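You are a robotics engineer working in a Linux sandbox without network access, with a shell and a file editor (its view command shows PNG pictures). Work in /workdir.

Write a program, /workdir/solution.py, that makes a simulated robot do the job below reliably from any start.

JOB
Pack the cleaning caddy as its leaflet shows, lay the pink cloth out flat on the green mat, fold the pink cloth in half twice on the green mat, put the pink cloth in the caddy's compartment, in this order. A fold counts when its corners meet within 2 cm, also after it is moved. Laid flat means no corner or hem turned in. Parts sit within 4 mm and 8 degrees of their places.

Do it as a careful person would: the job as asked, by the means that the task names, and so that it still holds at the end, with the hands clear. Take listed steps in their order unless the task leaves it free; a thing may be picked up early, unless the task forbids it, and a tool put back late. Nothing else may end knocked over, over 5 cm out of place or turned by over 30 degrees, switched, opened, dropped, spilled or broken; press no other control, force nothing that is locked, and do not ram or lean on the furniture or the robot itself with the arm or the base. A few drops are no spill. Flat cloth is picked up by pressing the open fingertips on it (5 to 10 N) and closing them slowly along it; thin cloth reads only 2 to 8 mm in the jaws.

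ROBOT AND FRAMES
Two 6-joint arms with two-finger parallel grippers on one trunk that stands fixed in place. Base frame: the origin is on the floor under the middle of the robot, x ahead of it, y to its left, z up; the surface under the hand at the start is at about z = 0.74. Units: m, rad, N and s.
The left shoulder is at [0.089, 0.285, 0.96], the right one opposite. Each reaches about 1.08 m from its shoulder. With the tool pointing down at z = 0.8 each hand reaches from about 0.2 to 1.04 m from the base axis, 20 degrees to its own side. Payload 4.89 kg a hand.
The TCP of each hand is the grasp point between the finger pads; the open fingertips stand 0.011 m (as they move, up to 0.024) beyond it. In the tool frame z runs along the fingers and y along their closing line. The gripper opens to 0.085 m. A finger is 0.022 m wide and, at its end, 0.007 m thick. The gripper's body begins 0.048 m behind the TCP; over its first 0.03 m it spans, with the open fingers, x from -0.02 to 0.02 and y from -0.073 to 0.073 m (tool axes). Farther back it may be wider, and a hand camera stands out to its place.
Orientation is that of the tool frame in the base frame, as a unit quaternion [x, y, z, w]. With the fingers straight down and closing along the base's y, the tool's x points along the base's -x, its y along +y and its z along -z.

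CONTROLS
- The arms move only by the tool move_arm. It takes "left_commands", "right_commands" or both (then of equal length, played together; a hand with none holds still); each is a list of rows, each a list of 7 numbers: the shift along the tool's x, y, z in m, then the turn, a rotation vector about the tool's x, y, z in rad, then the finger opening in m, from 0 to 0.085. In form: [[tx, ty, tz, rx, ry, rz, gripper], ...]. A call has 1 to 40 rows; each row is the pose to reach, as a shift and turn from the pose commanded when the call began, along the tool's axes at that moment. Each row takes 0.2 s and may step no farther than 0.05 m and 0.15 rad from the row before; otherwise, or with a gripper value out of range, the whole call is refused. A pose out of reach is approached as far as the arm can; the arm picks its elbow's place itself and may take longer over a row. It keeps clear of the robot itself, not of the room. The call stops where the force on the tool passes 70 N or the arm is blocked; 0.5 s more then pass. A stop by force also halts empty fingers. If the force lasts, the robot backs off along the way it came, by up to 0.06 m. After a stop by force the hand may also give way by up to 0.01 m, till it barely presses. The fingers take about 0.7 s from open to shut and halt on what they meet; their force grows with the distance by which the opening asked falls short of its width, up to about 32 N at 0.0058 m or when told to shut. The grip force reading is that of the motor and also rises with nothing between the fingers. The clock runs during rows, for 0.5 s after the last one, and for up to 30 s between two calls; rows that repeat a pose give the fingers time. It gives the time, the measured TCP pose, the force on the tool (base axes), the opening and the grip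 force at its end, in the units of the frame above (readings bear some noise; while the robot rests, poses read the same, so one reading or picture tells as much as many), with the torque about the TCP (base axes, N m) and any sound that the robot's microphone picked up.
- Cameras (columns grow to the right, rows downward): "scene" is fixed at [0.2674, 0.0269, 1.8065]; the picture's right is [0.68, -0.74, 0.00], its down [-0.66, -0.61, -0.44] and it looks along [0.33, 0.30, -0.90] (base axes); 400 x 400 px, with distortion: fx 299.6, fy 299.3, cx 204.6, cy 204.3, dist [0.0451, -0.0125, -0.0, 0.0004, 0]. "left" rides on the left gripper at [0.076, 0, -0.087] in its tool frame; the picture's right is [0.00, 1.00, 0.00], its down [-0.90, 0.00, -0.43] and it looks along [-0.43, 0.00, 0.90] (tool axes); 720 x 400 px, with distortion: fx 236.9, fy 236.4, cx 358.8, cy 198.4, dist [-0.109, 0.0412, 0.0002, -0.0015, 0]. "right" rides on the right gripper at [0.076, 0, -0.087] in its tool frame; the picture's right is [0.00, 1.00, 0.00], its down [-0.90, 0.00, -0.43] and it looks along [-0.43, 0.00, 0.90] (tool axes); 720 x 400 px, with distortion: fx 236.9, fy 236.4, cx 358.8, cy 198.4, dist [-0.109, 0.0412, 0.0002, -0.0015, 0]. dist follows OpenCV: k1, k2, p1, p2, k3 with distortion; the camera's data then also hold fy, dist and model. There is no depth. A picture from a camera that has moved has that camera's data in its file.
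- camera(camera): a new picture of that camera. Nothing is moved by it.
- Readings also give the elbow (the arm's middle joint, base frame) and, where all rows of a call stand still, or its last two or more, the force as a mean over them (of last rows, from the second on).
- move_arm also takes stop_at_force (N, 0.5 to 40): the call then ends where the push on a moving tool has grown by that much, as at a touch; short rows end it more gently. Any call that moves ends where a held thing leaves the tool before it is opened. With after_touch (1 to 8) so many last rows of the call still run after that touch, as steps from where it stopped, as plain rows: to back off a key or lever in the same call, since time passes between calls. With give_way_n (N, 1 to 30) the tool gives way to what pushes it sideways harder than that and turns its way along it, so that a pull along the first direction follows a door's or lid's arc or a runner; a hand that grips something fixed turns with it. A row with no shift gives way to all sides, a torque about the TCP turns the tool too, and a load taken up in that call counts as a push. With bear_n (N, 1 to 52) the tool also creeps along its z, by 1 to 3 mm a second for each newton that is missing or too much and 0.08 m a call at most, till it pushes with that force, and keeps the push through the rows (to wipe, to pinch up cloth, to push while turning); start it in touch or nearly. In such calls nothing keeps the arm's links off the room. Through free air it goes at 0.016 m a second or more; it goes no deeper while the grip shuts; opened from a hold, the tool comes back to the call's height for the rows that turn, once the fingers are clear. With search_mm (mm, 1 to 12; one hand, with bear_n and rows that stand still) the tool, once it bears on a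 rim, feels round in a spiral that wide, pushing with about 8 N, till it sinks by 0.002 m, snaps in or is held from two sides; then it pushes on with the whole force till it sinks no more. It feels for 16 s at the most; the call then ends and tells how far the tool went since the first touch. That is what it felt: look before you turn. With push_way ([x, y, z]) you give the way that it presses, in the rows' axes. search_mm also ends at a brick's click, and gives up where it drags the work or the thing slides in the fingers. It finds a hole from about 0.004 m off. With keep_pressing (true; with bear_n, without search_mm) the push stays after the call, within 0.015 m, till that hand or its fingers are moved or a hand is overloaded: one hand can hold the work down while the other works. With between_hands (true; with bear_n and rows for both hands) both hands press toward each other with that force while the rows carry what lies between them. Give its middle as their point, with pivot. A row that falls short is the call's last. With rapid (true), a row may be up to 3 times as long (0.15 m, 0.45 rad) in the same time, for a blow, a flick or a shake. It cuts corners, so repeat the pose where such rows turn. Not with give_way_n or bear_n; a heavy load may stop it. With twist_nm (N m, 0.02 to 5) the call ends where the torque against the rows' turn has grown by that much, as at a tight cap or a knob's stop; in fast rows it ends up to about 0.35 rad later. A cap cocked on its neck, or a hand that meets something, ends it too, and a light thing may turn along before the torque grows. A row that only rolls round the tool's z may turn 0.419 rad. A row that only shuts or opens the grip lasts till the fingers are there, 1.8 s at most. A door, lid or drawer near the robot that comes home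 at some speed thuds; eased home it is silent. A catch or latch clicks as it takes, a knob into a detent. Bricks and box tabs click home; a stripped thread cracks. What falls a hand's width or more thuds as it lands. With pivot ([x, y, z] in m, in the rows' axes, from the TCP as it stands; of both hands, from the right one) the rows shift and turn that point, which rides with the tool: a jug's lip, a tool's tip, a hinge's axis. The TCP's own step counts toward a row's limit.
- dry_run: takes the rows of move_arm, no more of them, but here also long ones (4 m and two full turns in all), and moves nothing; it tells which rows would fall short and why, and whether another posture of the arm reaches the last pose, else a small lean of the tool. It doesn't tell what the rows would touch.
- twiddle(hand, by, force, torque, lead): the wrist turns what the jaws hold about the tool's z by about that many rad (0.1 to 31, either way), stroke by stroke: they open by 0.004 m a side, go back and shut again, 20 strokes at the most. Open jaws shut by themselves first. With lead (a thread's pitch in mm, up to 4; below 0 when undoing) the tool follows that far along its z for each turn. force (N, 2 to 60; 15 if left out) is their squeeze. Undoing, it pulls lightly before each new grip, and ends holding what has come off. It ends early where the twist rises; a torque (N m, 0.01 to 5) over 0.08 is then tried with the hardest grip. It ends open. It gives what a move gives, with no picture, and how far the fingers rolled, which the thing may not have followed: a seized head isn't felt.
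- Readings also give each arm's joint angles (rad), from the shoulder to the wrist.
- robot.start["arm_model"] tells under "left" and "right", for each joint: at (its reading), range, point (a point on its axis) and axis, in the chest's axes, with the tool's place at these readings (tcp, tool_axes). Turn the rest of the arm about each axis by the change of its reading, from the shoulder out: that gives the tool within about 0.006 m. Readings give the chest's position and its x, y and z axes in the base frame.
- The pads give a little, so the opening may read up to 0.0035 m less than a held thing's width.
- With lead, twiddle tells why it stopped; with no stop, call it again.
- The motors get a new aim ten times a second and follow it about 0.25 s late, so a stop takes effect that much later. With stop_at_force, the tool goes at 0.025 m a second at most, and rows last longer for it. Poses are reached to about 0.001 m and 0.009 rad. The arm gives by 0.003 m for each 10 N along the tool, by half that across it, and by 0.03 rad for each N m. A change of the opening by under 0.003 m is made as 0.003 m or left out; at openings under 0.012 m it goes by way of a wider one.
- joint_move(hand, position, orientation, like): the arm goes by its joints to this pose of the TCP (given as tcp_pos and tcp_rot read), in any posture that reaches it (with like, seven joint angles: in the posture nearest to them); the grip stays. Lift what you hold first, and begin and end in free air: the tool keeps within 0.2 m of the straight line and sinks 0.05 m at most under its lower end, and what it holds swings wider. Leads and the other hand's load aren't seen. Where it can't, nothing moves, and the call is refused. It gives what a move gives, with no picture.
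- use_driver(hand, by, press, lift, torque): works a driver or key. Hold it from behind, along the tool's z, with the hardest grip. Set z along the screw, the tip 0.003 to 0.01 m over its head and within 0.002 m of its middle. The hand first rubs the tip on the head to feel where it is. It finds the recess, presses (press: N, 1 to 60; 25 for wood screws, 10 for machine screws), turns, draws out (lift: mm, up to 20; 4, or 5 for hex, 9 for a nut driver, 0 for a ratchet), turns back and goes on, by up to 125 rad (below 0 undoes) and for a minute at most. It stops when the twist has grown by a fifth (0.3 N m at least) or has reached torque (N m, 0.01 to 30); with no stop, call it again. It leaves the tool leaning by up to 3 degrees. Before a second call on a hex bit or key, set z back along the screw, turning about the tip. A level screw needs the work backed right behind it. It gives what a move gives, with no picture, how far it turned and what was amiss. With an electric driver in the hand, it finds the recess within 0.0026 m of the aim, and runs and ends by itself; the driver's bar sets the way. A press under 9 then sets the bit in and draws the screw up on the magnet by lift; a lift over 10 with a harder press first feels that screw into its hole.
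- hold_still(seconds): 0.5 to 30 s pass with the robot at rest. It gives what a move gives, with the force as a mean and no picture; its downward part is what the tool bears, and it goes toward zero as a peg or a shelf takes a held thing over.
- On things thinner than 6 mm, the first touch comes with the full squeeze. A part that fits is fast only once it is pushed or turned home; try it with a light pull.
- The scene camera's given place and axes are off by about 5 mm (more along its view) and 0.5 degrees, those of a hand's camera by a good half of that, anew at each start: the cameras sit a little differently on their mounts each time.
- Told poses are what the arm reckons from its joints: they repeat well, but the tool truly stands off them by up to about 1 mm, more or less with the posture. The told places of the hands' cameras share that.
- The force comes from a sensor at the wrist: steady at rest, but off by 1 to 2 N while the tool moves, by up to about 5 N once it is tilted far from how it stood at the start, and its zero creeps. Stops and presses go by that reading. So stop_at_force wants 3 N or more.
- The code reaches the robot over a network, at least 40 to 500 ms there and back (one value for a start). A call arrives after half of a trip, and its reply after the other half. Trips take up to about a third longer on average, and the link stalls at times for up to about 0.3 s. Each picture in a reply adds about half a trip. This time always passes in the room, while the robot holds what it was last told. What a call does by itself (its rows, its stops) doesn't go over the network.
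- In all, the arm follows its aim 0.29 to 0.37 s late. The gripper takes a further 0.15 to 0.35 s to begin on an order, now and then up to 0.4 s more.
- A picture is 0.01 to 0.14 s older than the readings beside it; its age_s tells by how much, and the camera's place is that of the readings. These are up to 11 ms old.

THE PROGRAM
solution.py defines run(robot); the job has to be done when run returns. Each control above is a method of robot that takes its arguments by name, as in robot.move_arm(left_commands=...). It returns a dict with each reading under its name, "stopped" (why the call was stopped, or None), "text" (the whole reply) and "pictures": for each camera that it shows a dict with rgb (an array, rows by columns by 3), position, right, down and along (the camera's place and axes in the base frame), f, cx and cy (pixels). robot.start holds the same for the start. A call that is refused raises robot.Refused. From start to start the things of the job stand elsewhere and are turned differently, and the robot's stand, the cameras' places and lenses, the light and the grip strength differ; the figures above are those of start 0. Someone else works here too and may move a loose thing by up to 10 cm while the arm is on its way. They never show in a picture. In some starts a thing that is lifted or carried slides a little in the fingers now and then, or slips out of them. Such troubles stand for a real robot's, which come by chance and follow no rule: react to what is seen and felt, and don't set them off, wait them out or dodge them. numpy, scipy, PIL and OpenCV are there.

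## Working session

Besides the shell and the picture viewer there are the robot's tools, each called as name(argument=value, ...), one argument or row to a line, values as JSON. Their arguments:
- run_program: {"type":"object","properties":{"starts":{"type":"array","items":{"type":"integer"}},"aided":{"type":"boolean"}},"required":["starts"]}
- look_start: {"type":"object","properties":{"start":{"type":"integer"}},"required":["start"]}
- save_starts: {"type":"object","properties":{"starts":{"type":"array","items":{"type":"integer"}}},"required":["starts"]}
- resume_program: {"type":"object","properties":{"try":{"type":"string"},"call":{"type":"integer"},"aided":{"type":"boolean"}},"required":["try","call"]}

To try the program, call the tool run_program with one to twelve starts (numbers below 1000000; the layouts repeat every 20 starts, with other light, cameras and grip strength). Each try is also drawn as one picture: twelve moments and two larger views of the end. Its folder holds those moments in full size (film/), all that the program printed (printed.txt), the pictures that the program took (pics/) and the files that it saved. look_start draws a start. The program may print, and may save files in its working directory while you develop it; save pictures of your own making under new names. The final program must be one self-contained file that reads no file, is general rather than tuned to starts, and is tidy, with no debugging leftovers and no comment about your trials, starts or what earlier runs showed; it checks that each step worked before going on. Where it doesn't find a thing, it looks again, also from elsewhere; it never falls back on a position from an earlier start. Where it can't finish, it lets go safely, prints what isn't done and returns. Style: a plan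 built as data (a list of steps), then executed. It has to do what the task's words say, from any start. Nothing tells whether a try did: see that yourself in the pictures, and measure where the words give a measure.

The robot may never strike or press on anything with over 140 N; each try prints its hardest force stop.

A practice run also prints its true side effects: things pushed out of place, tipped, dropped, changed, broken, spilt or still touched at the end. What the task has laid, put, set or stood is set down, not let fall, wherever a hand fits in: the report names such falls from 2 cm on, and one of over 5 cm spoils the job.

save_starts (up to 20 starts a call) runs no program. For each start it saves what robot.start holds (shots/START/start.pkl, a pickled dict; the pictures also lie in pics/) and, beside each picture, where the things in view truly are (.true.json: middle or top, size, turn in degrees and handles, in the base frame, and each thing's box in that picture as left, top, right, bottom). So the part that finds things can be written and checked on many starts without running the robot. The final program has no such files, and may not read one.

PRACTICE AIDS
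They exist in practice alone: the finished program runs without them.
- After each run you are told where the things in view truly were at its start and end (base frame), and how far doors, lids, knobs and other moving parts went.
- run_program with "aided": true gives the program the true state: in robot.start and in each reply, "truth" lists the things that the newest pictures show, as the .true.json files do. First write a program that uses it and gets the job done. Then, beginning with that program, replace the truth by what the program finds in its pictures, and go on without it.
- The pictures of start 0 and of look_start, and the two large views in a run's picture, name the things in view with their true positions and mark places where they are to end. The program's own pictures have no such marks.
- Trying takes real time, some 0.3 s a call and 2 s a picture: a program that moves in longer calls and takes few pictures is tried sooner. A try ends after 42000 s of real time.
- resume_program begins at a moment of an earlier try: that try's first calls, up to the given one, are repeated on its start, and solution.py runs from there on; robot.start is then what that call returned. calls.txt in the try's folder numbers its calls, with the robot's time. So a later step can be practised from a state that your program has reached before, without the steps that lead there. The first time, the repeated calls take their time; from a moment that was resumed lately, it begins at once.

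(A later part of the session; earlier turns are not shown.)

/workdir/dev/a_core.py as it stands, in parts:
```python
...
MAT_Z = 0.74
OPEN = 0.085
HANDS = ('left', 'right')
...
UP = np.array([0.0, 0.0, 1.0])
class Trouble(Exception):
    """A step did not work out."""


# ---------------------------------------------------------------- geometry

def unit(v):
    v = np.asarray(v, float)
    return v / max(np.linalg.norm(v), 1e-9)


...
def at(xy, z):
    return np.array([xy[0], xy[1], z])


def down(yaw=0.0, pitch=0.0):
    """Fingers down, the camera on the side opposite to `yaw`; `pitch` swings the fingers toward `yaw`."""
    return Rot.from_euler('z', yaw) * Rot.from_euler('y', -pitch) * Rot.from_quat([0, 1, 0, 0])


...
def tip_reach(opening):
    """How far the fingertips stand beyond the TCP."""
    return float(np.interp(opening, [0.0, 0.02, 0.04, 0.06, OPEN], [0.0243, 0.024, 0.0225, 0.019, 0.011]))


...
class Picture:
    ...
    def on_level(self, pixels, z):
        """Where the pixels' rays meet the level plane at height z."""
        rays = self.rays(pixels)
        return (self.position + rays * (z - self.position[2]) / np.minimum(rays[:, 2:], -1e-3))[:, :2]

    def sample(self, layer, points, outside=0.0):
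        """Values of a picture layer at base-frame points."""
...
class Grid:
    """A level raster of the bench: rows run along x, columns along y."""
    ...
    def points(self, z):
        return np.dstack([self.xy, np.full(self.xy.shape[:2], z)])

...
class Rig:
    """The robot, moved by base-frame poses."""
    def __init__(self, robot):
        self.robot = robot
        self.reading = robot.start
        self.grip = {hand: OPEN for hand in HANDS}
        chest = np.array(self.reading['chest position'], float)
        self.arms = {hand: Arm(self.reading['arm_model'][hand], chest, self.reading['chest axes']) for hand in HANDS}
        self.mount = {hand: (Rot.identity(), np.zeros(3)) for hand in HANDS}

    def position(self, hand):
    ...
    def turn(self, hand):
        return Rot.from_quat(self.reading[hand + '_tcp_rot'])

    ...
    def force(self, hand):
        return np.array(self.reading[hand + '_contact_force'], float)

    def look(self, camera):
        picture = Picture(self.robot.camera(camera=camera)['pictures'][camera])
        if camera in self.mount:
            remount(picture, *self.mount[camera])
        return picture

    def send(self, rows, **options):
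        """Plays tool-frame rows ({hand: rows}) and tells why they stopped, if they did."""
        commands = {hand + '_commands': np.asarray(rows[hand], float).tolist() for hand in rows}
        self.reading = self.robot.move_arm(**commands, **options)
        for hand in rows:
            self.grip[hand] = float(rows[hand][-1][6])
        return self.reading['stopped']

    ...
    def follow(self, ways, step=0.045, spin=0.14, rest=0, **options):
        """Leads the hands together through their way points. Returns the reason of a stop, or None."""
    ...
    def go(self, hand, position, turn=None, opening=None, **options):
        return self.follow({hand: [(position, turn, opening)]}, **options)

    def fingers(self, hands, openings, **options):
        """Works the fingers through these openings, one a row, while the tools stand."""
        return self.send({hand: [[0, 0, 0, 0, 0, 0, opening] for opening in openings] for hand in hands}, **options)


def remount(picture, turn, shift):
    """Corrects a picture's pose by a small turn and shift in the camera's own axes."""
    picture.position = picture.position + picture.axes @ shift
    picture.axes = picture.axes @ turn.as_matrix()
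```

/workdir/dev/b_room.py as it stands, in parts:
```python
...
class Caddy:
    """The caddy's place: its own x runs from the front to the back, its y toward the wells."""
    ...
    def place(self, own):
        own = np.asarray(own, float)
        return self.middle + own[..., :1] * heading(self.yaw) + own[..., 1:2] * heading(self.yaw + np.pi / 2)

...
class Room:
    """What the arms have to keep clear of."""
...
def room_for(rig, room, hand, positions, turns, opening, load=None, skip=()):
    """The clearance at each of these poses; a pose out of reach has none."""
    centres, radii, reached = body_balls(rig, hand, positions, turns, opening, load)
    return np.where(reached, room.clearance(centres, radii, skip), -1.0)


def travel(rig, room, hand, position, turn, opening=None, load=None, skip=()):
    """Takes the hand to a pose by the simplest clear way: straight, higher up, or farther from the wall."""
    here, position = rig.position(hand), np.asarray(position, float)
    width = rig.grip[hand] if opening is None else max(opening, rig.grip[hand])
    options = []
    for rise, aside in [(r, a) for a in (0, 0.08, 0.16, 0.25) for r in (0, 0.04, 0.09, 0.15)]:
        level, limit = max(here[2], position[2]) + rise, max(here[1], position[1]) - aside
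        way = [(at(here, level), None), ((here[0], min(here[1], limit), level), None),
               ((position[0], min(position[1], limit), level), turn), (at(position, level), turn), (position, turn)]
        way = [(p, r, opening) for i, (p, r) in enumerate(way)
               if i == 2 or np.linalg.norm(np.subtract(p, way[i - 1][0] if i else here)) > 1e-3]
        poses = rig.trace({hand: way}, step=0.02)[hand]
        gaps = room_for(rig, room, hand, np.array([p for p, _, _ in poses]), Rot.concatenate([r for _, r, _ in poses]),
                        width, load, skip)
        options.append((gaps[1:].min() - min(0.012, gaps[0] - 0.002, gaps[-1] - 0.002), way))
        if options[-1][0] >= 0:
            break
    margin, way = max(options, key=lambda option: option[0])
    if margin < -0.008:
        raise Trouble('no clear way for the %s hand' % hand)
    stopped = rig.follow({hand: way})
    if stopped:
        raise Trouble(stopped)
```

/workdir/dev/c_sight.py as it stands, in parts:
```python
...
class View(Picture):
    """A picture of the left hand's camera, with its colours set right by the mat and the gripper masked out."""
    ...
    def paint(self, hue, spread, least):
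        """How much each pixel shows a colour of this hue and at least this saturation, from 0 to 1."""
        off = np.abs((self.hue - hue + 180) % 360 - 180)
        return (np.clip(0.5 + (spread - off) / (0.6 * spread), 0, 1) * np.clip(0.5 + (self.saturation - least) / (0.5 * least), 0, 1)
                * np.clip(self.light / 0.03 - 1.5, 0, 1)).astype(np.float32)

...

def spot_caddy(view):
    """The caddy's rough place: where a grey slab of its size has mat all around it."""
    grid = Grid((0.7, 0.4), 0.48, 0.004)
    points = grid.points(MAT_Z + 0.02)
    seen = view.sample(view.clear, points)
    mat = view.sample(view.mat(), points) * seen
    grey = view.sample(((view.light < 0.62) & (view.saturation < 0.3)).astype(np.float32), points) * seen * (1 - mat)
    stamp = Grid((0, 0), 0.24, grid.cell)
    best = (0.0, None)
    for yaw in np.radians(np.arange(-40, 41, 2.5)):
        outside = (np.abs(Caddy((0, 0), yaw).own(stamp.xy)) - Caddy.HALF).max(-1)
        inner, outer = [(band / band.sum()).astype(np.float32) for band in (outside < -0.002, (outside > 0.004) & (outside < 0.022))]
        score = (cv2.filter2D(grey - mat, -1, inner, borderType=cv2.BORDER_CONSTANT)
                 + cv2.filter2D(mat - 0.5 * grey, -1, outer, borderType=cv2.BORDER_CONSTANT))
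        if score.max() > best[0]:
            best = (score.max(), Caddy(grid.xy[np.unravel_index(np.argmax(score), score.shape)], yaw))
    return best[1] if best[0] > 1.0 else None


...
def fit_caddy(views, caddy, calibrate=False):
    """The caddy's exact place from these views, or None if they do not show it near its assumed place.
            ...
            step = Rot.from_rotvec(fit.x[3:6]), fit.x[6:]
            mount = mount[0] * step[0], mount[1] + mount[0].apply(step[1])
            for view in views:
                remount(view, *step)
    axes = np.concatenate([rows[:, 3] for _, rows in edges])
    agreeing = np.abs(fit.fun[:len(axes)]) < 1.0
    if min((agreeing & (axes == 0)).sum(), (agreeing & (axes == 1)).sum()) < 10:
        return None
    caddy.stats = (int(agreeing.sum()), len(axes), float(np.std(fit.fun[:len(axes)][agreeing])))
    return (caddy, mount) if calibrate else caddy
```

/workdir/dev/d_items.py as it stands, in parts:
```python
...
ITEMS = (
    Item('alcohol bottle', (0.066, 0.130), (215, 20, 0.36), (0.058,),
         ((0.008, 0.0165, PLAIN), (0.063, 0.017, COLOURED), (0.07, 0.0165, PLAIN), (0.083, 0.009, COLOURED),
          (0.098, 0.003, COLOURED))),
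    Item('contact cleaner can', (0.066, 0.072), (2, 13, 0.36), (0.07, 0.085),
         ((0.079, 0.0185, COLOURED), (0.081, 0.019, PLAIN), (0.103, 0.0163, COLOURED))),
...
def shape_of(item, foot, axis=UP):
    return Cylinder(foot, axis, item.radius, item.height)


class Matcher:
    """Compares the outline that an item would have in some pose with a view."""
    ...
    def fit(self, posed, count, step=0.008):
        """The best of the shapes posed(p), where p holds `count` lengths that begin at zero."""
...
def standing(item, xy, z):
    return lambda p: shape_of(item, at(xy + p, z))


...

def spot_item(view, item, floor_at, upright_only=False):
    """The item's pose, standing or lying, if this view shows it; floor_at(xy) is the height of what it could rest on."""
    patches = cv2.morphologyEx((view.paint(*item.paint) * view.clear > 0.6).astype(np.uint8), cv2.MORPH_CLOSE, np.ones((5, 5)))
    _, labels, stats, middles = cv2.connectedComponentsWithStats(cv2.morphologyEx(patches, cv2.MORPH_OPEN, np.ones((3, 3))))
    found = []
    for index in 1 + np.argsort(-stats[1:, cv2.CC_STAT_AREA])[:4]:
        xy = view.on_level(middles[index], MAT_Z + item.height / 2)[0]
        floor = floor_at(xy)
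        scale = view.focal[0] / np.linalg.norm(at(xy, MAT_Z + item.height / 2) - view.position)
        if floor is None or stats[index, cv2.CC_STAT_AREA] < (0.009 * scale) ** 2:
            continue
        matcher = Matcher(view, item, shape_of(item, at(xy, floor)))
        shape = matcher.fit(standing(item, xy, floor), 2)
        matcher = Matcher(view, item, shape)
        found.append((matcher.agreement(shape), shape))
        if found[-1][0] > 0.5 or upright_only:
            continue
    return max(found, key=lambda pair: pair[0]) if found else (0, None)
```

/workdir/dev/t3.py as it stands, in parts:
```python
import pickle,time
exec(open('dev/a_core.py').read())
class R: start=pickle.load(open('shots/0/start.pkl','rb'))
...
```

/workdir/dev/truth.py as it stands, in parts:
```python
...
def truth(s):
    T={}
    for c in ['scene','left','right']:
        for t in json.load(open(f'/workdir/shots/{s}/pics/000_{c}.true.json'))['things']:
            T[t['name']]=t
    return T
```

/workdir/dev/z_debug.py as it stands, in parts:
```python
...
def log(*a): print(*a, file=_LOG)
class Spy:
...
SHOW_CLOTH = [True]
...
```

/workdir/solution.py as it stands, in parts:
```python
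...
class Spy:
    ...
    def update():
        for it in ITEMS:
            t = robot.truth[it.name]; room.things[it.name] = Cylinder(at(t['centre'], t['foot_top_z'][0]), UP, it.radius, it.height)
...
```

View /workdir/my/a.png

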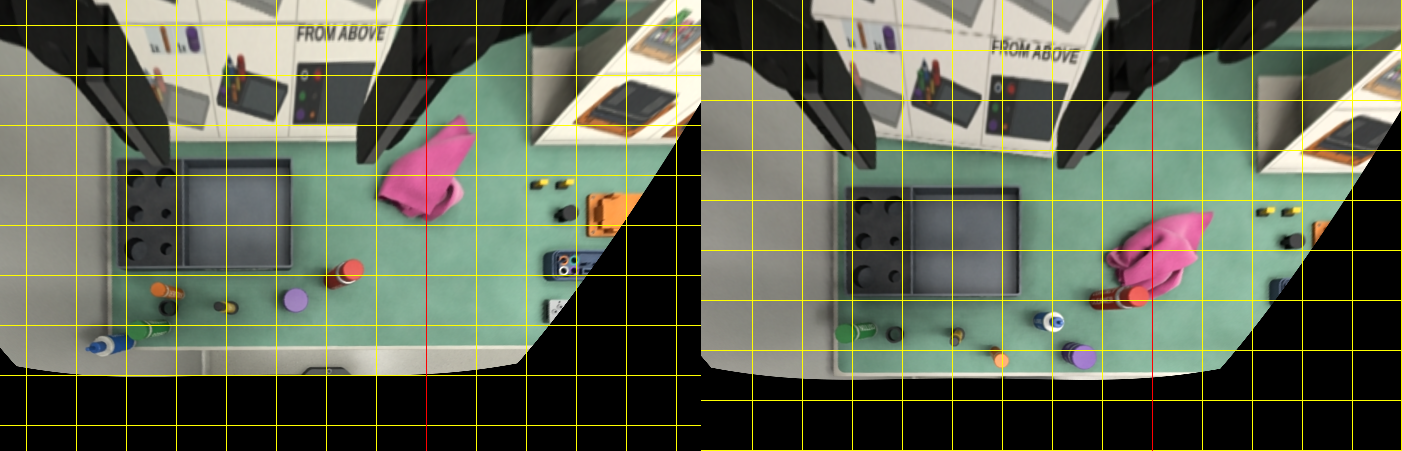

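```bash
cd /workdir; python3 - <<'E'
s=open('dev/c_sight.py').read()
s=s.replace("    caddy.stats = (int(agreeing.sum()), len(axes), float(np.std(fit.fun[:len(axes)][agreeing])))\n","")
s=s.replace('''def spot_caddy(view):''','''def mat_bounds(view):
    """The mat's front and left edge and the foot of the leaflet behind the caddy, or None."""
    grid = Grid((0.7, 0.15), np.array([0.5, 0.75]), 0.002)
    mat = view.sample(view.mat() * view.clear, grid.points(MAT_Z)) > 0.5
    x, y = grid.xy[:, 0, 0], grid.xy[0, :, 1]
    along, across = x[mat.sum(1) * grid.cell > 0.25], y[mat.sum(0) * grid.cell > 0.1]
    if not len(along) or not len(across):
        return None
    behind = x[mat[:, np.abs(y - across.max() + 0.27) < 0.17].sum(1) * grid.cell > 0.12]
    return (along.min(), across.max(), behind.max()) if len(behind) else None


def spot_caddy(view):''')
open('dev/c_sight.py','w').write(s)
s=open('dev/a_core.py').read()
a=s.index("    def look(self, camera):"); b=s.index("    def send(")
s=s[:a]+s[b:]
s=s.replace("        self.mount = {hand: (Rot.identity(), np.zeros(3)) for hand in HANDS}\n","")
open('dev/a_core.py','w').write(s)
s=open('dev/d_items.py').read()
a=s.index("def spot_item(")
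s=s[:a]+'''def spot_item(view, item, floor_at):
    """The item's pose if this view shows it, else None; floor_at(xy) is the height of what it could stand on there."""
    patches = cv2.morphologyEx((view.paint(*item.paint) * view.clear > 0.6).astype(np.uint8), cv2.MORPH_CLOSE, np.ones((5, 5)))
    _, _, stats, middles = cv2.connectedComponentsWithStats(cv2.morphologyEx(patches, cv2.MORPH_OPEN, np.ones((3, 3))))
    best = (0.5, None)
    for index in 1 + np.argsort(-stats[1:, cv2.CC_STAT_AREA])[:4]:
        xy = view.on_level(middles[index], MAT_Z + item.height / 2)[0]
        floor = floor_at(xy)
        scale = view.focal[0] / np.linalg.norm(at(xy, MAT_Z + item.height / 2) - view.position)
        if floor is not None and stats[index, cv2.CC_STAT_AREA] > (0.009 * scale) ** 2:
            best = max(best, refit(view, item, shape_of(item, at(xy, floor))), key=lambda pair: pair[0])
        if best[0] > 0.75:
            break
    return best[1]


def refit(view, item, shape, step=0.008):
    """How well the item fits the view when standing near this place, and where it stands then."""
    shape = Matcher(view, item, shape).fit(standing(item, shape.foot[:2], shape.foot[2]), 2, step)
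    return Matcher(view, item, shape).agreement(shape), shape
'''
open('dev/d_items.py','w').write(s)
E
cat > dev/f_bench.py <<'E'


# ---------------------------------------------------------------- knowing the bench

PARKED = {'left': (0.42, 0.32, 1.1), 'right': (0.45, -0.3, 1.05)}

# Lookouts: the TCP's shift from the mat's front left corner, its height, yaw and pitch.
LOOKOUTS = (((0.1, -0.28), 1.1, 0.0, 0.1), ((0.12, -0.48), 1.08, 0.0, 0.0), ((0.2, -0.3), 1.06, -1.3, -0.4),
            ((0.15, -0.45), 1.06, 1.2, 0.0), ((0.05, -0.18), 1.04, -0.4, -0.1))

# Close views of the caddy from all sides, by which the camera is calibrated: the same, from the caddy's middle.
CLOSE_VIEWS = (((0.0, 0.0), 0.9, 0.0, 0.0), ((-0.02, 0.02), 0.9, -1.57, -0.6), ((-0.08, 0.0), 0.92, -2.5, -0.2),
               ((-0.04, -0.02), 0.92, 1.2, 0.1))


class Bench:
    """What the robot has seen of the bench."""

    def __init__(self, rig):
        self.rig = rig
        self.mount = Rot.identity(), np.zeros(3)
        self.mat_rgb = self.corner = self.room = None
        self.packed = set()

    @property
    def caddy(self):
        return self.room.things['caddy']

    def look(self):
        rig = self.rig
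        data = rig.robot.camera(camera='left')['pictures']['left']
        view = View(data, rig.position('left'), rig.turn('left'), rig.width('left'), self.mat_rgb)
        remount(view, *self.mount)
        self.mat_rgb = view.mat_rgb
        return view

    def views(self, origin, lookouts, load=None):
        """Yields a view from each of the lookouts that the left hand can get to."""
        for shift, z, yaw, pitch in lookouts:
            try:
                travel(self.rig, self.room, 'left', at(origin + shift, z), down(yaw, pitch), OPEN if load is None else None, load)
            except NoWay:
                continue
            yield self.look()

    def floor_at(self, xy):
        """The height of what a thing would stand on here, or None off the mat's part within reach."""
        if not (self.corner[0] - 0.05 < xy[0] < self.room.boards_x + 0.04 and self.corner[1] - 0.82 < xy[1] < self.corner[1] + 0.04):
            return None
        return MAT_Z

    def note_items(self, view):
        """Notes the loose items that this view shows and returns their names."""
        seen = {item.name: spot_item(view, item, self.floor_at) for item in ITEMS if item.name not in self.packed}
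        seen = {name: shape for name, shape in seen.items() if shape is not None}
        self.room.things.update(seen)
        return set(seen)

    def note_caddy(self, view, anywhere=False):
        """Notes the caddy's place if this view shows it: near where it was or, in a wide view, anywhere."""
        rough = spot_caddy(view) if anywhere else self.caddy
        caddy = rough and fit_caddy([view], rough)
        if caddy:
            self.room.things['caddy'] = caddy
            self.room.things.update({item.name: self.seat_of(item) for item in ITEMS if item.name in self.packed})
        return bool(caddy)

    def seat_of(self, item):
        return shape_of(item, at(self.caddy.place(item.well), Caddy.FLOOR_Z))

    def find_caddy(self, load=None):
        if not any(self.note_caddy(view, anywhere=True) for view in self.views(self.corner, LOOKOUTS, load)):
            raise Trouble('the caddy is not to be seen')

    def find_items(self, names):
        missing = set(names)
        for view in self.views(self.corner, LOOKOUTS):
            missing -= self.note_items(view)
            if not missing:
                break
        return missing


def survey(bench):
    """Finds the mat, the caddy and the items, and calibrates the camera on the caddy."""
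    rig = bench.rig
    for shift, pitch in (((0, 0, 0), 0.25), ((-0.04, -0.1, 0.06), 0.15), ((0.06, 0.0, 0.08), 0.05)):
        rig.follow({'left': [(np.add(PARKED['left'], shift), down(0, pitch), OPEN)], 'right': [(PARKED['right'], down(), OPEN)]})
        view = bench.look()
        bounds = mat_bounds(view)
        if bounds:
            break
    else:
        raise Trouble('the mat is not to be seen')
    bench.corner = np.array(bounds[:2])
    bench.room = Room(bounds[1] + 0.021, bounds[2] - 0.03)
    bench.note_items(view)
    bench.find_caddy()
    bench.find_items(item.name for item in ITEMS if item.name not in bench.room.things)
    fitted = fit_caddy(list(bench.views(bench.caddy.middle, CLOSE_VIEWS)), bench.caddy, calibrate=True)
    if not fitted:
        raise Trouble('the caddy is not where it was seen')
    bench.room.things['caddy'], bench.mount = fitted
E
cat > dev/g_pack.py <<'E'


# ---------------------------------------------------------------- packing

Grasp = namedtuple('Grasp', 'position turn well_turn opening rise')
YAWS = np.radians(np.arange(-150, 151, 10))


def choose_grasp(bench, item):
    """The grip on the standing item, and the hand's turn at its well, that leave the most room at both places."""
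    foot, opening = bench.room.things[item.name].foot, 2 * item.radius + 0.014
    best = (-np.inf, None)
    for grip, pitch in itertools.product(item.grips, (0, -0.2, -0.35, -0.5, -0.65, -0.8, 0.2, 0.35, 0.5)):
        turns = Rot.concatenate([down(yaw, pitch) for yaw in YAWS])
        hold = grip * UP - turns.apply(UP) * (tip_reach(2 * item.radius) - 0.02)
        gaps = []
        for base, width in ((foot, opening), (bench.seat_of(item).foot, opening - 0.006)):
            low, high = [room_for(bench.rig, bench.room, 'left', base + hold + rise * UP, turns, width, skip=[item.name])
                         for rise in (0, 0.14)]
            gaps.append(np.minimum(np.minimum(low, high), 0.012))
        least = np.minimum(gaps[0][:, None], gaps[1])
        score = (least + 0.3 * (gaps[0][:, None] + gaps[1]) - 0.0006 * np.abs(YAWS[:, None] - YAWS)
                 - 0.0001 * np.abs(YAWS) - 0.003 * abs(pitch))
        i, j = np.unravel_index(np.argmax(score), score.shape)
        if score[i, j] > best[0] and least[i, j] > -0.01:
            best = score[i, j], Grasp(foot + hold[i], turns[int(i)], turns[int(j)], opening, (item.height - grip + 0.05) * UP)
        if best[0] > 0.0185:
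            break
    if best[1] is None:
        raise Trouble('no room to grip the %s' % item.name)
    return best[1]


def approach(bench, item):
    """Brings the open fingers round the item, following it if it has been moved, and returns the grasp."""
    rig, things = bench.rig, bench.room.things
    for _ in range(5):
        if item.name not in things and bench.find_items([item.name]):
            raise Trouble('the %s is not to be seen' % item.name)
        grasp, planned = choose_grasp(bench, item), things[item.name].foot
        travel(rig, bench.room, 'left', grasp.position + grasp.rise, grasp.turn, grasp.opening)
        if item.name not in bench.note_items(bench.look()):
            del things[item.name]
            continue
        shift = things[item.name].foot - planned
        if np.linalg.norm(shift) > 0.007:
            continue
        grasp = grasp._replace(position=grasp.position + shift)
        rig.go('left', grasp.position + grasp.rise - 0.015 * UP, grasp.turn)
        if not rig.go('left', grasp.position, grasp.turn, step=0.005, stop_at_force=8):
            if Matcher(bench.look(), item, things[item.name]).agreement(things[item.name]) > 0.5:
                return grasp
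        rig.go('left', grasp.position + grasp.rise, grasp.turn, step=0.025)
    raise Trouble('could not get the fingers round the %s' % item.name)


class Held:
    """An item in the left hand."""

    def __init__(self, rig, item, shape):
        self.rig, self.item, self.width = rig, item, rig.width('left')
        to_tool = rig.turn('left').inv()
        self.foot = to_tool.apply(shape.foot - rig.position('left')) * [1, 0, 1]
        heights = np.linspace(0.6 * item.radius, item.height - item.radius, 4)
        self.balls = self.foot + heights[:, None] * to_tool.apply(shape.axis), np.full(4, item.radius)

    def foot_z(self):
        return (self.rig.position('left') + self.rig.turn('left').apply(self.foot))[2]

    def tcp_for(self, xy, z, turn):
        return at(xy, z) - turn.apply(self.foot)

    def check(self):
        if abs(self.rig.width('left') - self.width) > 0.0035:
            raise Trouble('the %s has slipped from the fingers' % self.item.name)


def push_into_well(bench, held, turn):
    """Lowers the item into its well, feeling for it where it meets the rim. Tells whether it went home."""
    rig, aim = bench.rig, bench.caddy.place(held.item.well)
    for attempt in range(4):
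        rig.go('left', held.tcp_for(aim, Caddy.RIM_Z + 0.008, turn), turn, step=0.02)
        free = rig.force('left')
        if attempt == 3:
            rig.fingers(['left'], [rig.grip['left']] * 3, bear_n=12, search_mm=9, push_way=turn.inv().apply(-UP).tolist())
        else:
            rig.go('left', held.tcp_for(aim, Caddy.FLOOR_Z - 0.003, turn), turn, step=0.004, stop_at_force=8)
        if held.foot_z() > Caddy.FLOOR_Z + 0.003:
            rig.go('left', rig.position('left') - 0.003 * UP, rest=2)
            if (rig.force('left') - free)[2] < 3:
                rig.go('left', rig.position('left') - (held.foot_z() - Caddy.FLOOR_Z + 0.003) * UP, step=0.004, stop_at_force=10)
        held.check()
        if held.foot_z() < Caddy.FLOOR_Z + 0.01:
            return True
        aim = aim + 0.0015 * unit((rig.force('left') - free)[:2])
    return False


def pack(bench, item):
    rig, room = bench.rig, bench.room
    grasp = approach(bench, item)
    stood = room.things.pop(item.name)
    rig.fingers(['left'], [2 * item.radius - 0.007])
    if abs(rig.width('left') - 2 * item.radius + 0.002) > 0.005:
        rig.fingers(['left'], [grasp.opening])
        rig.go('left', grasp.position + grasp.rise, step=0.025)
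        raise Trouble('the fingers have missed the %s' % item.name)
    held = Held(rig, item, stood)
    rig.go('left', grasp.position + 0.05 * UP, step=0.025)
    held.check()

    def hover(z):
        position = held.tcp_for(bench.caddy.place(item.well), z, grasp.well_turn)
        travel(rig, room, 'left', position, grasp.well_turn, load=held.balls)
        held.check()

    hover(MAT_Z + 0.14)
    if not bench.note_caddy(bench.look()):
        if not any(bench.note_caddy(view) for view in bench.views(bench.caddy.middle, [((-0.03, 0.0), 1.0, 0.0, 0.0)], held.balls)):
            bench.find_caddy(held.balls)
        hover(MAT_Z + 0.14)
    seated = push_into_well(bench, held, grasp.well_turn)
    if not seated:
        rig.go('left', rig.position('left') + 0.05 * UP, step=0.025)
        travel(rig, room, 'left', grasp.position + 0.03 * UP, grasp.turn, load=held.balls)
        rig.go('left', grasp.position - 0.004 * UP, step=0.004, stop_at_force=4)
    rig.fingers(['left'], [grasp.opening - 0.006])
    rig.go('left', rig.position('left') + grasp.rise, step=0.025)
    if not seated:
        raise Trouble('the %s does not go into its well' % item.name)
    seat = bench.seat_of(item)
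    agreement, shape = refit(bench.look(), item, seat, 0.002)
    log('   seated check', item.name, round(agreement, 2), ((shape.foot - seat.foot) * 1000).round(1))
    if agreement < 0.4 or np.linalg.norm(shape.foot - seat.foot) > 0.012:
        raise Trouble('the %s is not seen in its well' % item.name)
    bench.packed.add(item.name)
    room.things[item.name] = seat
E
python3 - <<'E'
s=open('/workdir/dev/a_core.py').read()
s=s.replace('''    """A step did not work out."""
''','''    """A step did not work out."""


class NoWay(Trouble):
    """A hand cannot get to where it should."""
''')
open('/workdir/dev/a_core.py','w').write(s)
s=open('/workdir/dev/b_room.py').read()
s=s.replace("raise Trouble('no clear way","raise NoWay('no clear way")
open('/workdir/dev/b_room.py','w').write(s)
E
cat > dev/r1.py <<'E'
def run(robot):
    robot = Spy(robot); rig = Rig(robot); SHOW_CLOTH[0] = False
    bench = Bench(rig)
    survey(bench); log('corner', bench.corner, 'boards', bench.room.boards_x, 'caddy', bench.caddy.middle, bench.caddy.yaw, bench.mount[0].as_rotvec(), bench.mount[1], list(bench.room.things))
    for item in ITEMS:
        for k in range(3):
            try:
                log('== pack', item.name); pack(bench, item); t = robot.truth.get(item.name); log('   RESULT', t and (t['centre'], t['tilt'], t['foot_top_z']), bench.seat_of(item).foot); break
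            except Trouble as e:
                log('TROUBLE', e); print('TROUBLE', e)
    for v in bench.views(bench.corner, LOOKOUTS[:2]): pass
    print('clock', robot.clock)
E
cat > dev/mk.sh <<'E'
#!/bin/bash
cd /workdir/dev; cat a_core.py b_room.py c_sight.py d_items.py f_bench.py g_pack.py "$@" > ../solution.py; python3 -m pyflakes ../solution.py 2>/dev/null || python3 -m py_compile ../solution.py
E
chmod +x dev/mk.sh; dev/mk.sh z_debug.py r1.py; python3 -c "import pyflakes"
```

```text
Traceback (most recent call last):
  File "<string>", line 1, in <module>
    import pyflakes
ModuleNotFoundError: No module named 'pyflakes'
```

run_program(
  starts=[104,115,117,118,105,111],
  aided=true,
)

```text
start 104: the program ran to its end; ended at 200 s after 114 calls; force stops 0; side effects: none; picture: runs/019_start104/film.png
truly, at the start (base frame, m): alcohol bottle middle [0.559, 0.608, 0.789], turned 175.0 degrees; contact cleaner can middle [0.557, 0.214, 0.792], turned 102.0 degrees; swab tube middle [0.552, 0.507, 0.785], turned -143.0 degrees; flux pen middle [0.533, 0.439, 0.799], turned -90.0 degrees; grease pot middle [0.47, 0.279, 0.765], turned -25.0 degrees; solder tube middle [0.494, 0.394, 0.783], turned 7.0 degrees; pink cloth middle [0.723, 0.134, 0.76], its own corners [[0.692, 0.104, 0.741], [0.652, 0.162, 0.764], [0.644, 0.14, 0.766], [0.844, 0.056, 0.741]], 24% lying open; green mat top [0.798, 0.038, 0.74], turned 90.0 degrees; caddy's compartment top [0.71, 0.423, 0.745], turned 90.0 degrees; direction contact pad middle [0.523, -0.2, 0.75], turned -90.0 degrees; cleaning caddy middle [0.71, 0.485, 0.755], turned -90.0 degrees; direction key middle [0.713, -0.215, 0.747], turned -90.0 degrees; front shell middle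 [0.613, -0.265, 0.752], turned -90.0 degrees; button contact pad middle [0.523, -0.275, 0.75], turned -90.0 degrees; menu key middle [0.773, -0.165, 0.747], turned -90.0 degrees; menu key middle [0.773, -0.215, 0.747], turned -90.0 degrees
truly, at the end (base frame, m): alcohol bottle middle [0.778, 0.615, 0.794], turned 174.0 degrees; contact cleaner can middle [0.778, 0.558, 0.797], turned 101.0 degrees; swab tube middle [0.712, 0.615, 0.79], turned 106.0 degrees; flux pen middle [0.711, 0.556, 0.804], turned -90.0 degrees; grease pot middle [0.646, 0.615, 0.77], turned -26.0 degrees; solder tube middle [0.646, 0.557, 0.788], turned 6.0 degrees; pink cloth middle [0.723, 0.134, 0.76], its own corners [[0.692, 0.104, 0.741], [0.652, 0.162, 0.764], [0.644, 0.14, 0.766], [0.844, 0.056, 0.741]], 24% lying open; green mat top [0.798, 0.038, 0.74], turned 90.0 degrees; caddy's compartment top [0.711, 0.423, 0.745], turned 90.0 degrees; button contact pad middle [0.523, -0.275, 0.75], turned -90.0 degrees; menu contact pad middle [0.523, -0.345, 0.75], turned -90.0 degrees; direction contact pad middle [0.523, -0.2, 0.75], turned -90.0 degrees; front shell middle [0.613, -0.265, 0.752], turned -90.0 degrees; pad circuit board middle [0.523, -0.48, 0.753], turned -90.0 degrees; back shell middle [0.613, -0.47, 0.748], turned -90.0 degrees; direction key middle [0.713, -0.215, 0.747], turned -90.0 degrees
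clock 200.0

start 115: the program ran to its end; ended at 281 s after 126 calls; force stops 0; side effects: none; picture: runs/019_start115/film.png
truly, at the start (base frame, m): alcohol bottle middle [0.533, 0.404, 0.789], turned -107.0 degrees; contact cleaner can middle [0.67, 0.143, 0.792], turned -36.0 degrees; swab tube middle [0.49, 0.501, 0.785], turned -173.0 degrees; flux pen middle [0.533, 0.339, 0.799], turned -90.0 degrees; grease pot middle [0.554, 0.236, 0.765], turned -174.0 degrees; solder tube middle [0.551, 0.066, 0.783], turned -163.0 degrees; pink cloth middle [0.74, -0.042, 0.758], its own corners [[0.708, -0.084, 0.741], [0.679, -0.009, 0.766], [0.704, -0.073, 0.785], [0.832, -0.131, 0.741]], 24% lying open; green mat top [0.798, -0.062, 0.74], turned 90.0 degrees; caddy's compartment top [0.71, 0.323, 0.745], turned 90.0 degrees; cleaning caddy middle [0.71, 0.385, 0.755], turned -90.0 degrees; direction contact pad middle [0.523, -0.3, 0.75], turned -90.0 degrees; direction key middle [0.713, -0.315, 0.747], turned -90.0 degrees; menu key middle [0.773, -0.265, 0.747], turned -90.0 degrees; front shell middle [0.613, -0.365, 0.752], turned -90.0 degrees; button contact pad middle [0.523, -0.375, 0.75], turned -90.0 degrees; menu key middle [0.773, -0.315, 0.747], turned -90.0 degrees
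truly, at the end (base frame, m): alcohol bottle middle [0.777, 0.515, 0.794], turned -157.0 degrees; contact cleaner can middle [0.777, 0.456, 0.797], turned -36.0 degrees; swab tube middle [0.711, 0.514, 0.79], turned -172.0 degrees; flux pen middle [0.712, 0.456, 0.804], turned -96.0 degrees; grease pot middle [0.646, 0.515, 0.77], turned -174.0 degrees; solder tube middle [0.646, 0.456, 0.788], turned -162.0 degrees; pink cloth middle [0.74, -0.042, 0.758], its own corners [[0.708, -0.084, 0.741], [0.679, -0.009, 0.766], [0.704, -0.073, 0.785], [0.832, -0.131, 0.741]], 24% lying open; green mat top [0.798, -0.062, 0.74], turned 90.0 degrees; caddy's compartment top [0.711, 0.323, 0.745], turned 90.0 degrees; direction contact pad middle [0.523, -0.3, 0.75], turned -90.0 degrees; button contact pad middle [0.523, -0.375, 0.75], turned -90.0 degrees; menu contact pad middle [0.523, -0.445, 0.75], turned -90.0 degrees; front shell middle [0.613, -0.365, 0.752], turned -90.0 degrees; direction key middle [0.713, -0.315, 0.747], turned -90.0 degrees; pad circuit board middle [0.523, -0.58, 0.753], turned -90.0 degrees; back shell middle [0.613, -0.57, 0.748], turned -90.0 degrees
clock 280.0

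start 117: the program ran to its end; ended at 193 s after 109 calls; force stops 0; side effects: none; picture: runs/019_start117/film.png
truly, at the start (base frame, m): alcohol bottle middle [0.514, 0.523, 0.789], turned 158.0 degrees; contact cleaner can middle [0.659, 0.212, 0.792], turned -179.0 degrees; swab tube middle [0.486, 0.6, 0.785], turned -145.0 degrees; flux pen middle [0.483, 0.389, 0.799], turned -90.0 degrees; grease pot middle [0.492, 0.449, 0.765], turned -7.0 degrees; solder tube middle [0.451, 0.533, 0.783], turned 69.0 degrees; pink cloth middle [0.628, 0.013, 0.761], its own corners [[0.616, -0.022, 0.741], [0.543, 0.026, 0.757], [0.552, 0.04, 0.769], [0.78, 0.011, 0.741]], 25% lying open; green mat top [0.748, -0.012, 0.74], turned 90.0 degrees; caddy's compartment top [0.66, 0.373, 0.745], turned 90.0 degrees; cleaning caddy middle [0.66, 0.435, 0.755], turned -90.0 degrees; direction contact pad middle [0.473, -0.25, 0.75], turned -90.0 degrees; menu key middle [0.723, -0.215, 0.747], turned -90.0 degrees; direction key middle [0.663, -0.265, 0.747], turned -90.0 degrees; menu key middle [0.723, -0.265, 0.747], turned -90.0 degrees; front shell middle [0.563, -0.315, 0.752], turned -90.0 degrees; button contact pad middle [0.473, -0.325, 0.75], turned -90.0 degrees
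truly, at the end (base frame, m): alcohol bottle middle [0.728, 0.565, 0.794], turned 148.0 degrees; contact cleaner can middle [0.727, 0.506, 0.797], turned -179.0 degrees; swab tube middle [0.661, 0.566, 0.79], turned -156.0 degrees; flux pen middle [0.661, 0.506, 0.804], turned -90.0 degrees; grease pot middle [0.595, 0.565, 0.77], turned -7.0 degrees; solder tube middle [0.595, 0.507, 0.788], turned 69.0 degrees; pink cloth middle [0.628, 0.013, 0.761], its own corners [[0.616, -0.022, 0.741], [0.543, 0.026, 0.757], [0.552, 0.04, 0.769], [0.78, 0.011, 0.741]], 25% lying open; green mat top [0.748, -0.012, 0.74], turned 90.0 degrees; caddy's compartment top [0.66, 0.373, 0.745], turned 90.0 degrees; button contact pad middle [0.473, -0.325, 0.75], turned -90.0 degrees; direction contact pad middle [0.473, -0.25, 0.75], turned -90.0 degrees; menu contact pad middle [0.473, -0.395, 0.75], turned -90.0 degrees; front shell middle [0.563, -0.315, 0.752], turned -90.0 degrees; direction key middle [0.663, -0.265, 0.747], turned -90.0 degrees; pad circuit board middle [0.473, -0.53, 0.753], turned -90.0 degrees; back shell middle [0.563, -0.52, 0.748], turned -90.0 degrees
clock 192.3

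start 118: the program ran to its end; ended at 201 s after 106 calls; force stops 0; side effects: none; picture: runs/019_start118/film.png
truly, at the start (base frame, m): alcohol bottle middle [0.407, 0.268, 0.789], turned -39.0 degrees; contact cleaner can middle [0.435, 0.159, 0.792], turned 141.0 degrees; swab tube middle [0.451, 0.531, 0.785], turned -117.0 degrees; flux pen middle [0.433, 0.439, 0.799], turned -90.0 degrees; grease pot middle [0.437, 0.378, 0.765], turned 177.0 degrees; solder tube middle [0.381, 0.502, 0.783], turned -14.0 degrees; pink cloth middle [0.612, 0.047, 0.757], its own corners [[0.595, 0.021, 0.741], [0.534, 0.067, 0.762], [0.523, 0.062, 0.765], [0.763, 0.0, 0.751]], 26% lying open; green mat top [0.698, 0.038, 0.74], turned 90.0 degrees; caddy's compartment top [0.61, 0.423, 0.745], turned 90.0 degrees; cleaning caddy middle [0.61, 0.485, 0.755], turned -90.0 degrees; direction contact pad middle [0.423, -0.2, 0.75], turned -90.0 degrees; menu key middle [0.673, -0.165, 0.747], turned -90.0 degrees; direction key middle [0.613, -0.215, 0.747], turned -90.0 degrees; leaflet middle [0.892, 0.339, 0.873], turned -93.0 degrees; front shell middle [0.513, -0.265, 0.752], turned -90.0 degrees; button contact pad middle [0.423, -0.275, 0.75], turned -90.0 degrees
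truly, at the end (base frame, m): alcohol bottle middle [0.677, 0.615, 0.794], turned -39.0 degrees; contact cleaner can middle [0.676, 0.556, 0.797], turned 141.0 degrees; swab tube middle [0.611, 0.616, 0.79], turned -157.0 degrees; flux pen middle [0.61, 0.557, 0.804], turned -90.0 degrees; grease pot middle [0.545, 0.615, 0.77], turned 177.0 degrees; solder tube middle [0.545, 0.557, 0.788], turned -15.0 degrees; pink cloth middle [0.612, 0.047, 0.757], its own corners [[0.595, 0.021, 0.741], [0.534, 0.067, 0.762], [0.523, 0.062, 0.765], [0.763, 0.0, 0.751]], 26% lying open; green mat top [0.698, 0.038, 0.74], turned 90.0 degrees; caddy's compartment top [0.61, 0.423, 0.745], turned 90.0 degrees; button contact pad middle [0.423, -0.275, 0.75], turned -90.0 degrees; menu contact pad middle [0.423, -0.345, 0.75], turned -90.0 degrees; front shell middle [0.513, -0.265, 0.752], turned -90.0 degrees; direction contact pad middle [0.423, -0.2, 0.75], turned -90.0 degrees; back shell middle [0.513, -0.47, 0.748], turned -90.0 degrees; pad circuit board middle [0.423, -0.48, 0.753], turned -90.0 degrees; direction key middle [0.613, -0.215, 0.747], turned -90.0 degrees
clock 199.8

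start 105: the program ran to its end; ended at 184 s after 113 calls; force stops 0; side effects: none; picture: runs/019_start105/film.png
truly, at the start (base frame, m): alcohol bottle middle [0.596, 0.582, 0.789], turned -135.0 degrees; contact cleaner can middle [0.659, 0.295, 0.792], turned 60.0 degrees; swab tube middle [0.631, 0.692, 0.785], turned -57.0 degrees; flux pen middle [0.633, 0.489, 0.799], turned -90.0 degrees; grease pot middle [0.62, 0.424, 0.765], turned 30.0 degrees; solder tube middle [0.588, 0.354, 0.783], turned 53.0 degrees; pink cloth middle [0.833, 0.084, 0.76], its own corners [[0.816, 0.044, 0.741], [0.757, 0.123, 0.751], [0.798, 0.139, 0.789], [0.967, 0.054, 0.741]], 23% lying open; green mat top [0.898, 0.088, 0.74], turned 90.0 degrees; caddy's compartment top [0.81, 0.473, 0.745], turned 90.0 degrees; direction contact pad middle [0.623, -0.15, 0.75], turned -90.0 degrees; cleaning caddy middle [0.81, 0.535, 0.755], turned -90.0 degrees; button contact pad middle [0.623, -0.225, 0.75], turned -90.0 degrees; front shell middle [0.713, -0.215, 0.752], turned -90.0 degrees; menu contact pad middle [0.623, -0.295, 0.75], turned -90.0 degrees; direction key middle [0.813, -0.165, 0.747], turned -90.0 degrees; menu key middle [0.873, -0.115, 0.747], turned -90.0 degrees
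truly, at the end (base frame, m): alcohol bottle middle [0.877, 0.665, 0.794], turned -135.0 degrees; contact cleaner can middle [0.877, 0.607, 0.797], turned 60.0 degrees; swab tube middle [0.81, 0.666, 0.79], turned -67.0 degrees; flux pen middle [0.81, 0.607, 0.804], turned -90.0 degrees; grease pot middle [0.745, 0.665, 0.77], turned 36.0 degrees; solder tube middle [0.745, 0.607, 0.788], turned 54.0 degrees; pink cloth middle [0.833, 0.084, 0.76], its own corners [[0.816, 0.044, 0.741], [0.757, 0.123, 0.751], [0.798, 0.139, 0.789], [0.967, 0.054, 0.741]], 23% lying open; green mat top [0.898, 0.088, 0.74], turned 90.0 degrees; caddy's compartment top [0.81, 0.473, 0.745], turned 90.0 degrees; menu contact pad middle [0.623, -0.295, 0.75], turned -90.0 degrees; button contact pad middle [0.623, -0.225, 0.75], turned -90.0 degrees; pad circuit board middle [0.623, -0.43, 0.753], turned -90.0 degrees; direction contact pad middle [0.623, -0.15, 0.75], turned -90.0 degrees; front shell middle [0.713, -0.215, 0.752], turned -90.0 degrees; back shell middle [0.713, -0.42, 0.748], turned -90.0 degrees
clock 183.6

start 111: the program ran to its end; ended at 231 s after 133 calls; force stops 0; side effects: none; picture: runs/019_start111/film.png
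truly, at the start (base frame, m): alcohol bottle middle [0.492, 0.388, 0.789], turned -75.0 degrees; contact cleaner can middle [0.512, 0.208, 0.792], turned 35.0 degrees; swab tube middle [0.554, 0.534, 0.785], turned 160.0 degrees; flux pen middle [0.533, 0.339, 0.799], turned -90.0 degrees; grease pot middle [0.483, 0.542, 0.765], turned -143.0 degrees; solder tube middle [0.534, 0.463, 0.783], turned -18.0 degrees; pink cloth middle [0.699, 0.017, 0.759], its own corners [[0.676, -0.008, 0.741], [0.634, 0.041, 0.763], [0.62, 0.032, 0.764], [0.797, -0.08, 0.741]], 25% lying open; green mat top [0.798, -0.062, 0.74], turned 90.0 degrees; caddy's compartment top [0.71, 0.323, 0.745], turned 90.0 degrees; cleaning caddy middle [0.71, 0.385, 0.755], turned -90.0 degrees; direction contact pad middle [0.523, -0.3, 0.75], turned -90.0 degrees; direction key middle [0.713, -0.315, 0.747], turned -90.0 degrees; menu key middle [0.773, -0.265, 0.747], turned -90.0 degrees
truly, at the end (base frame, m): alcohol bottle middle [0.776, 0.514, 0.794], turned -120.0 degrees; contact cleaner can middle [0.777, 0.456, 0.797], turned 37.0 degrees; swab tube middle [0.711, 0.514, 0.79], turned 161.0 degrees; flux pen middle [0.71, 0.457, 0.804], turned -93.0 degrees; grease pot middle [0.645, 0.514, 0.77], turned -164.0 degrees; solder tube middle [0.645, 0.456, 0.788], turned -14.0 degrees; pink cloth middle [0.699, 0.017, 0.759], its own corners [[0.676, -0.008, 0.741], [0.634, 0.041, 0.763], [0.62, 0.032, 0.764], [0.797, -0.08, 0.741]], 25% lying open; green mat top [0.798, -0.062, 0.74], turned 90.0 degrees; caddy's compartment top [0.71, 0.322, 0.745], turned 90.0 degrees; direction contact pad middle [0.523, -0.3, 0.75], turned -90.0 degrees; button contact pad middle [0.523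, -0.375, 0.75], turned -90.0 degrees; menu contact pad middle [0.523, -0.445, 0.75], turned -90.0 degrees; front shell middle [0.613, -0.365, 0.752], turned -90.0 degrees; direction key middle [0.713, -0.315, 0.747], turned -90.0 degrees; pad circuit board middle [0.523, -0.58, 0.753], turned -90.0 degrees; back shell middle [0.613, -0.57, 0.748], turned -90.0 degrees
TROUBLE stopped in row 7 (left hand): the held thing left the tool; the commanded pose is now the measured one
clock 231.1
```

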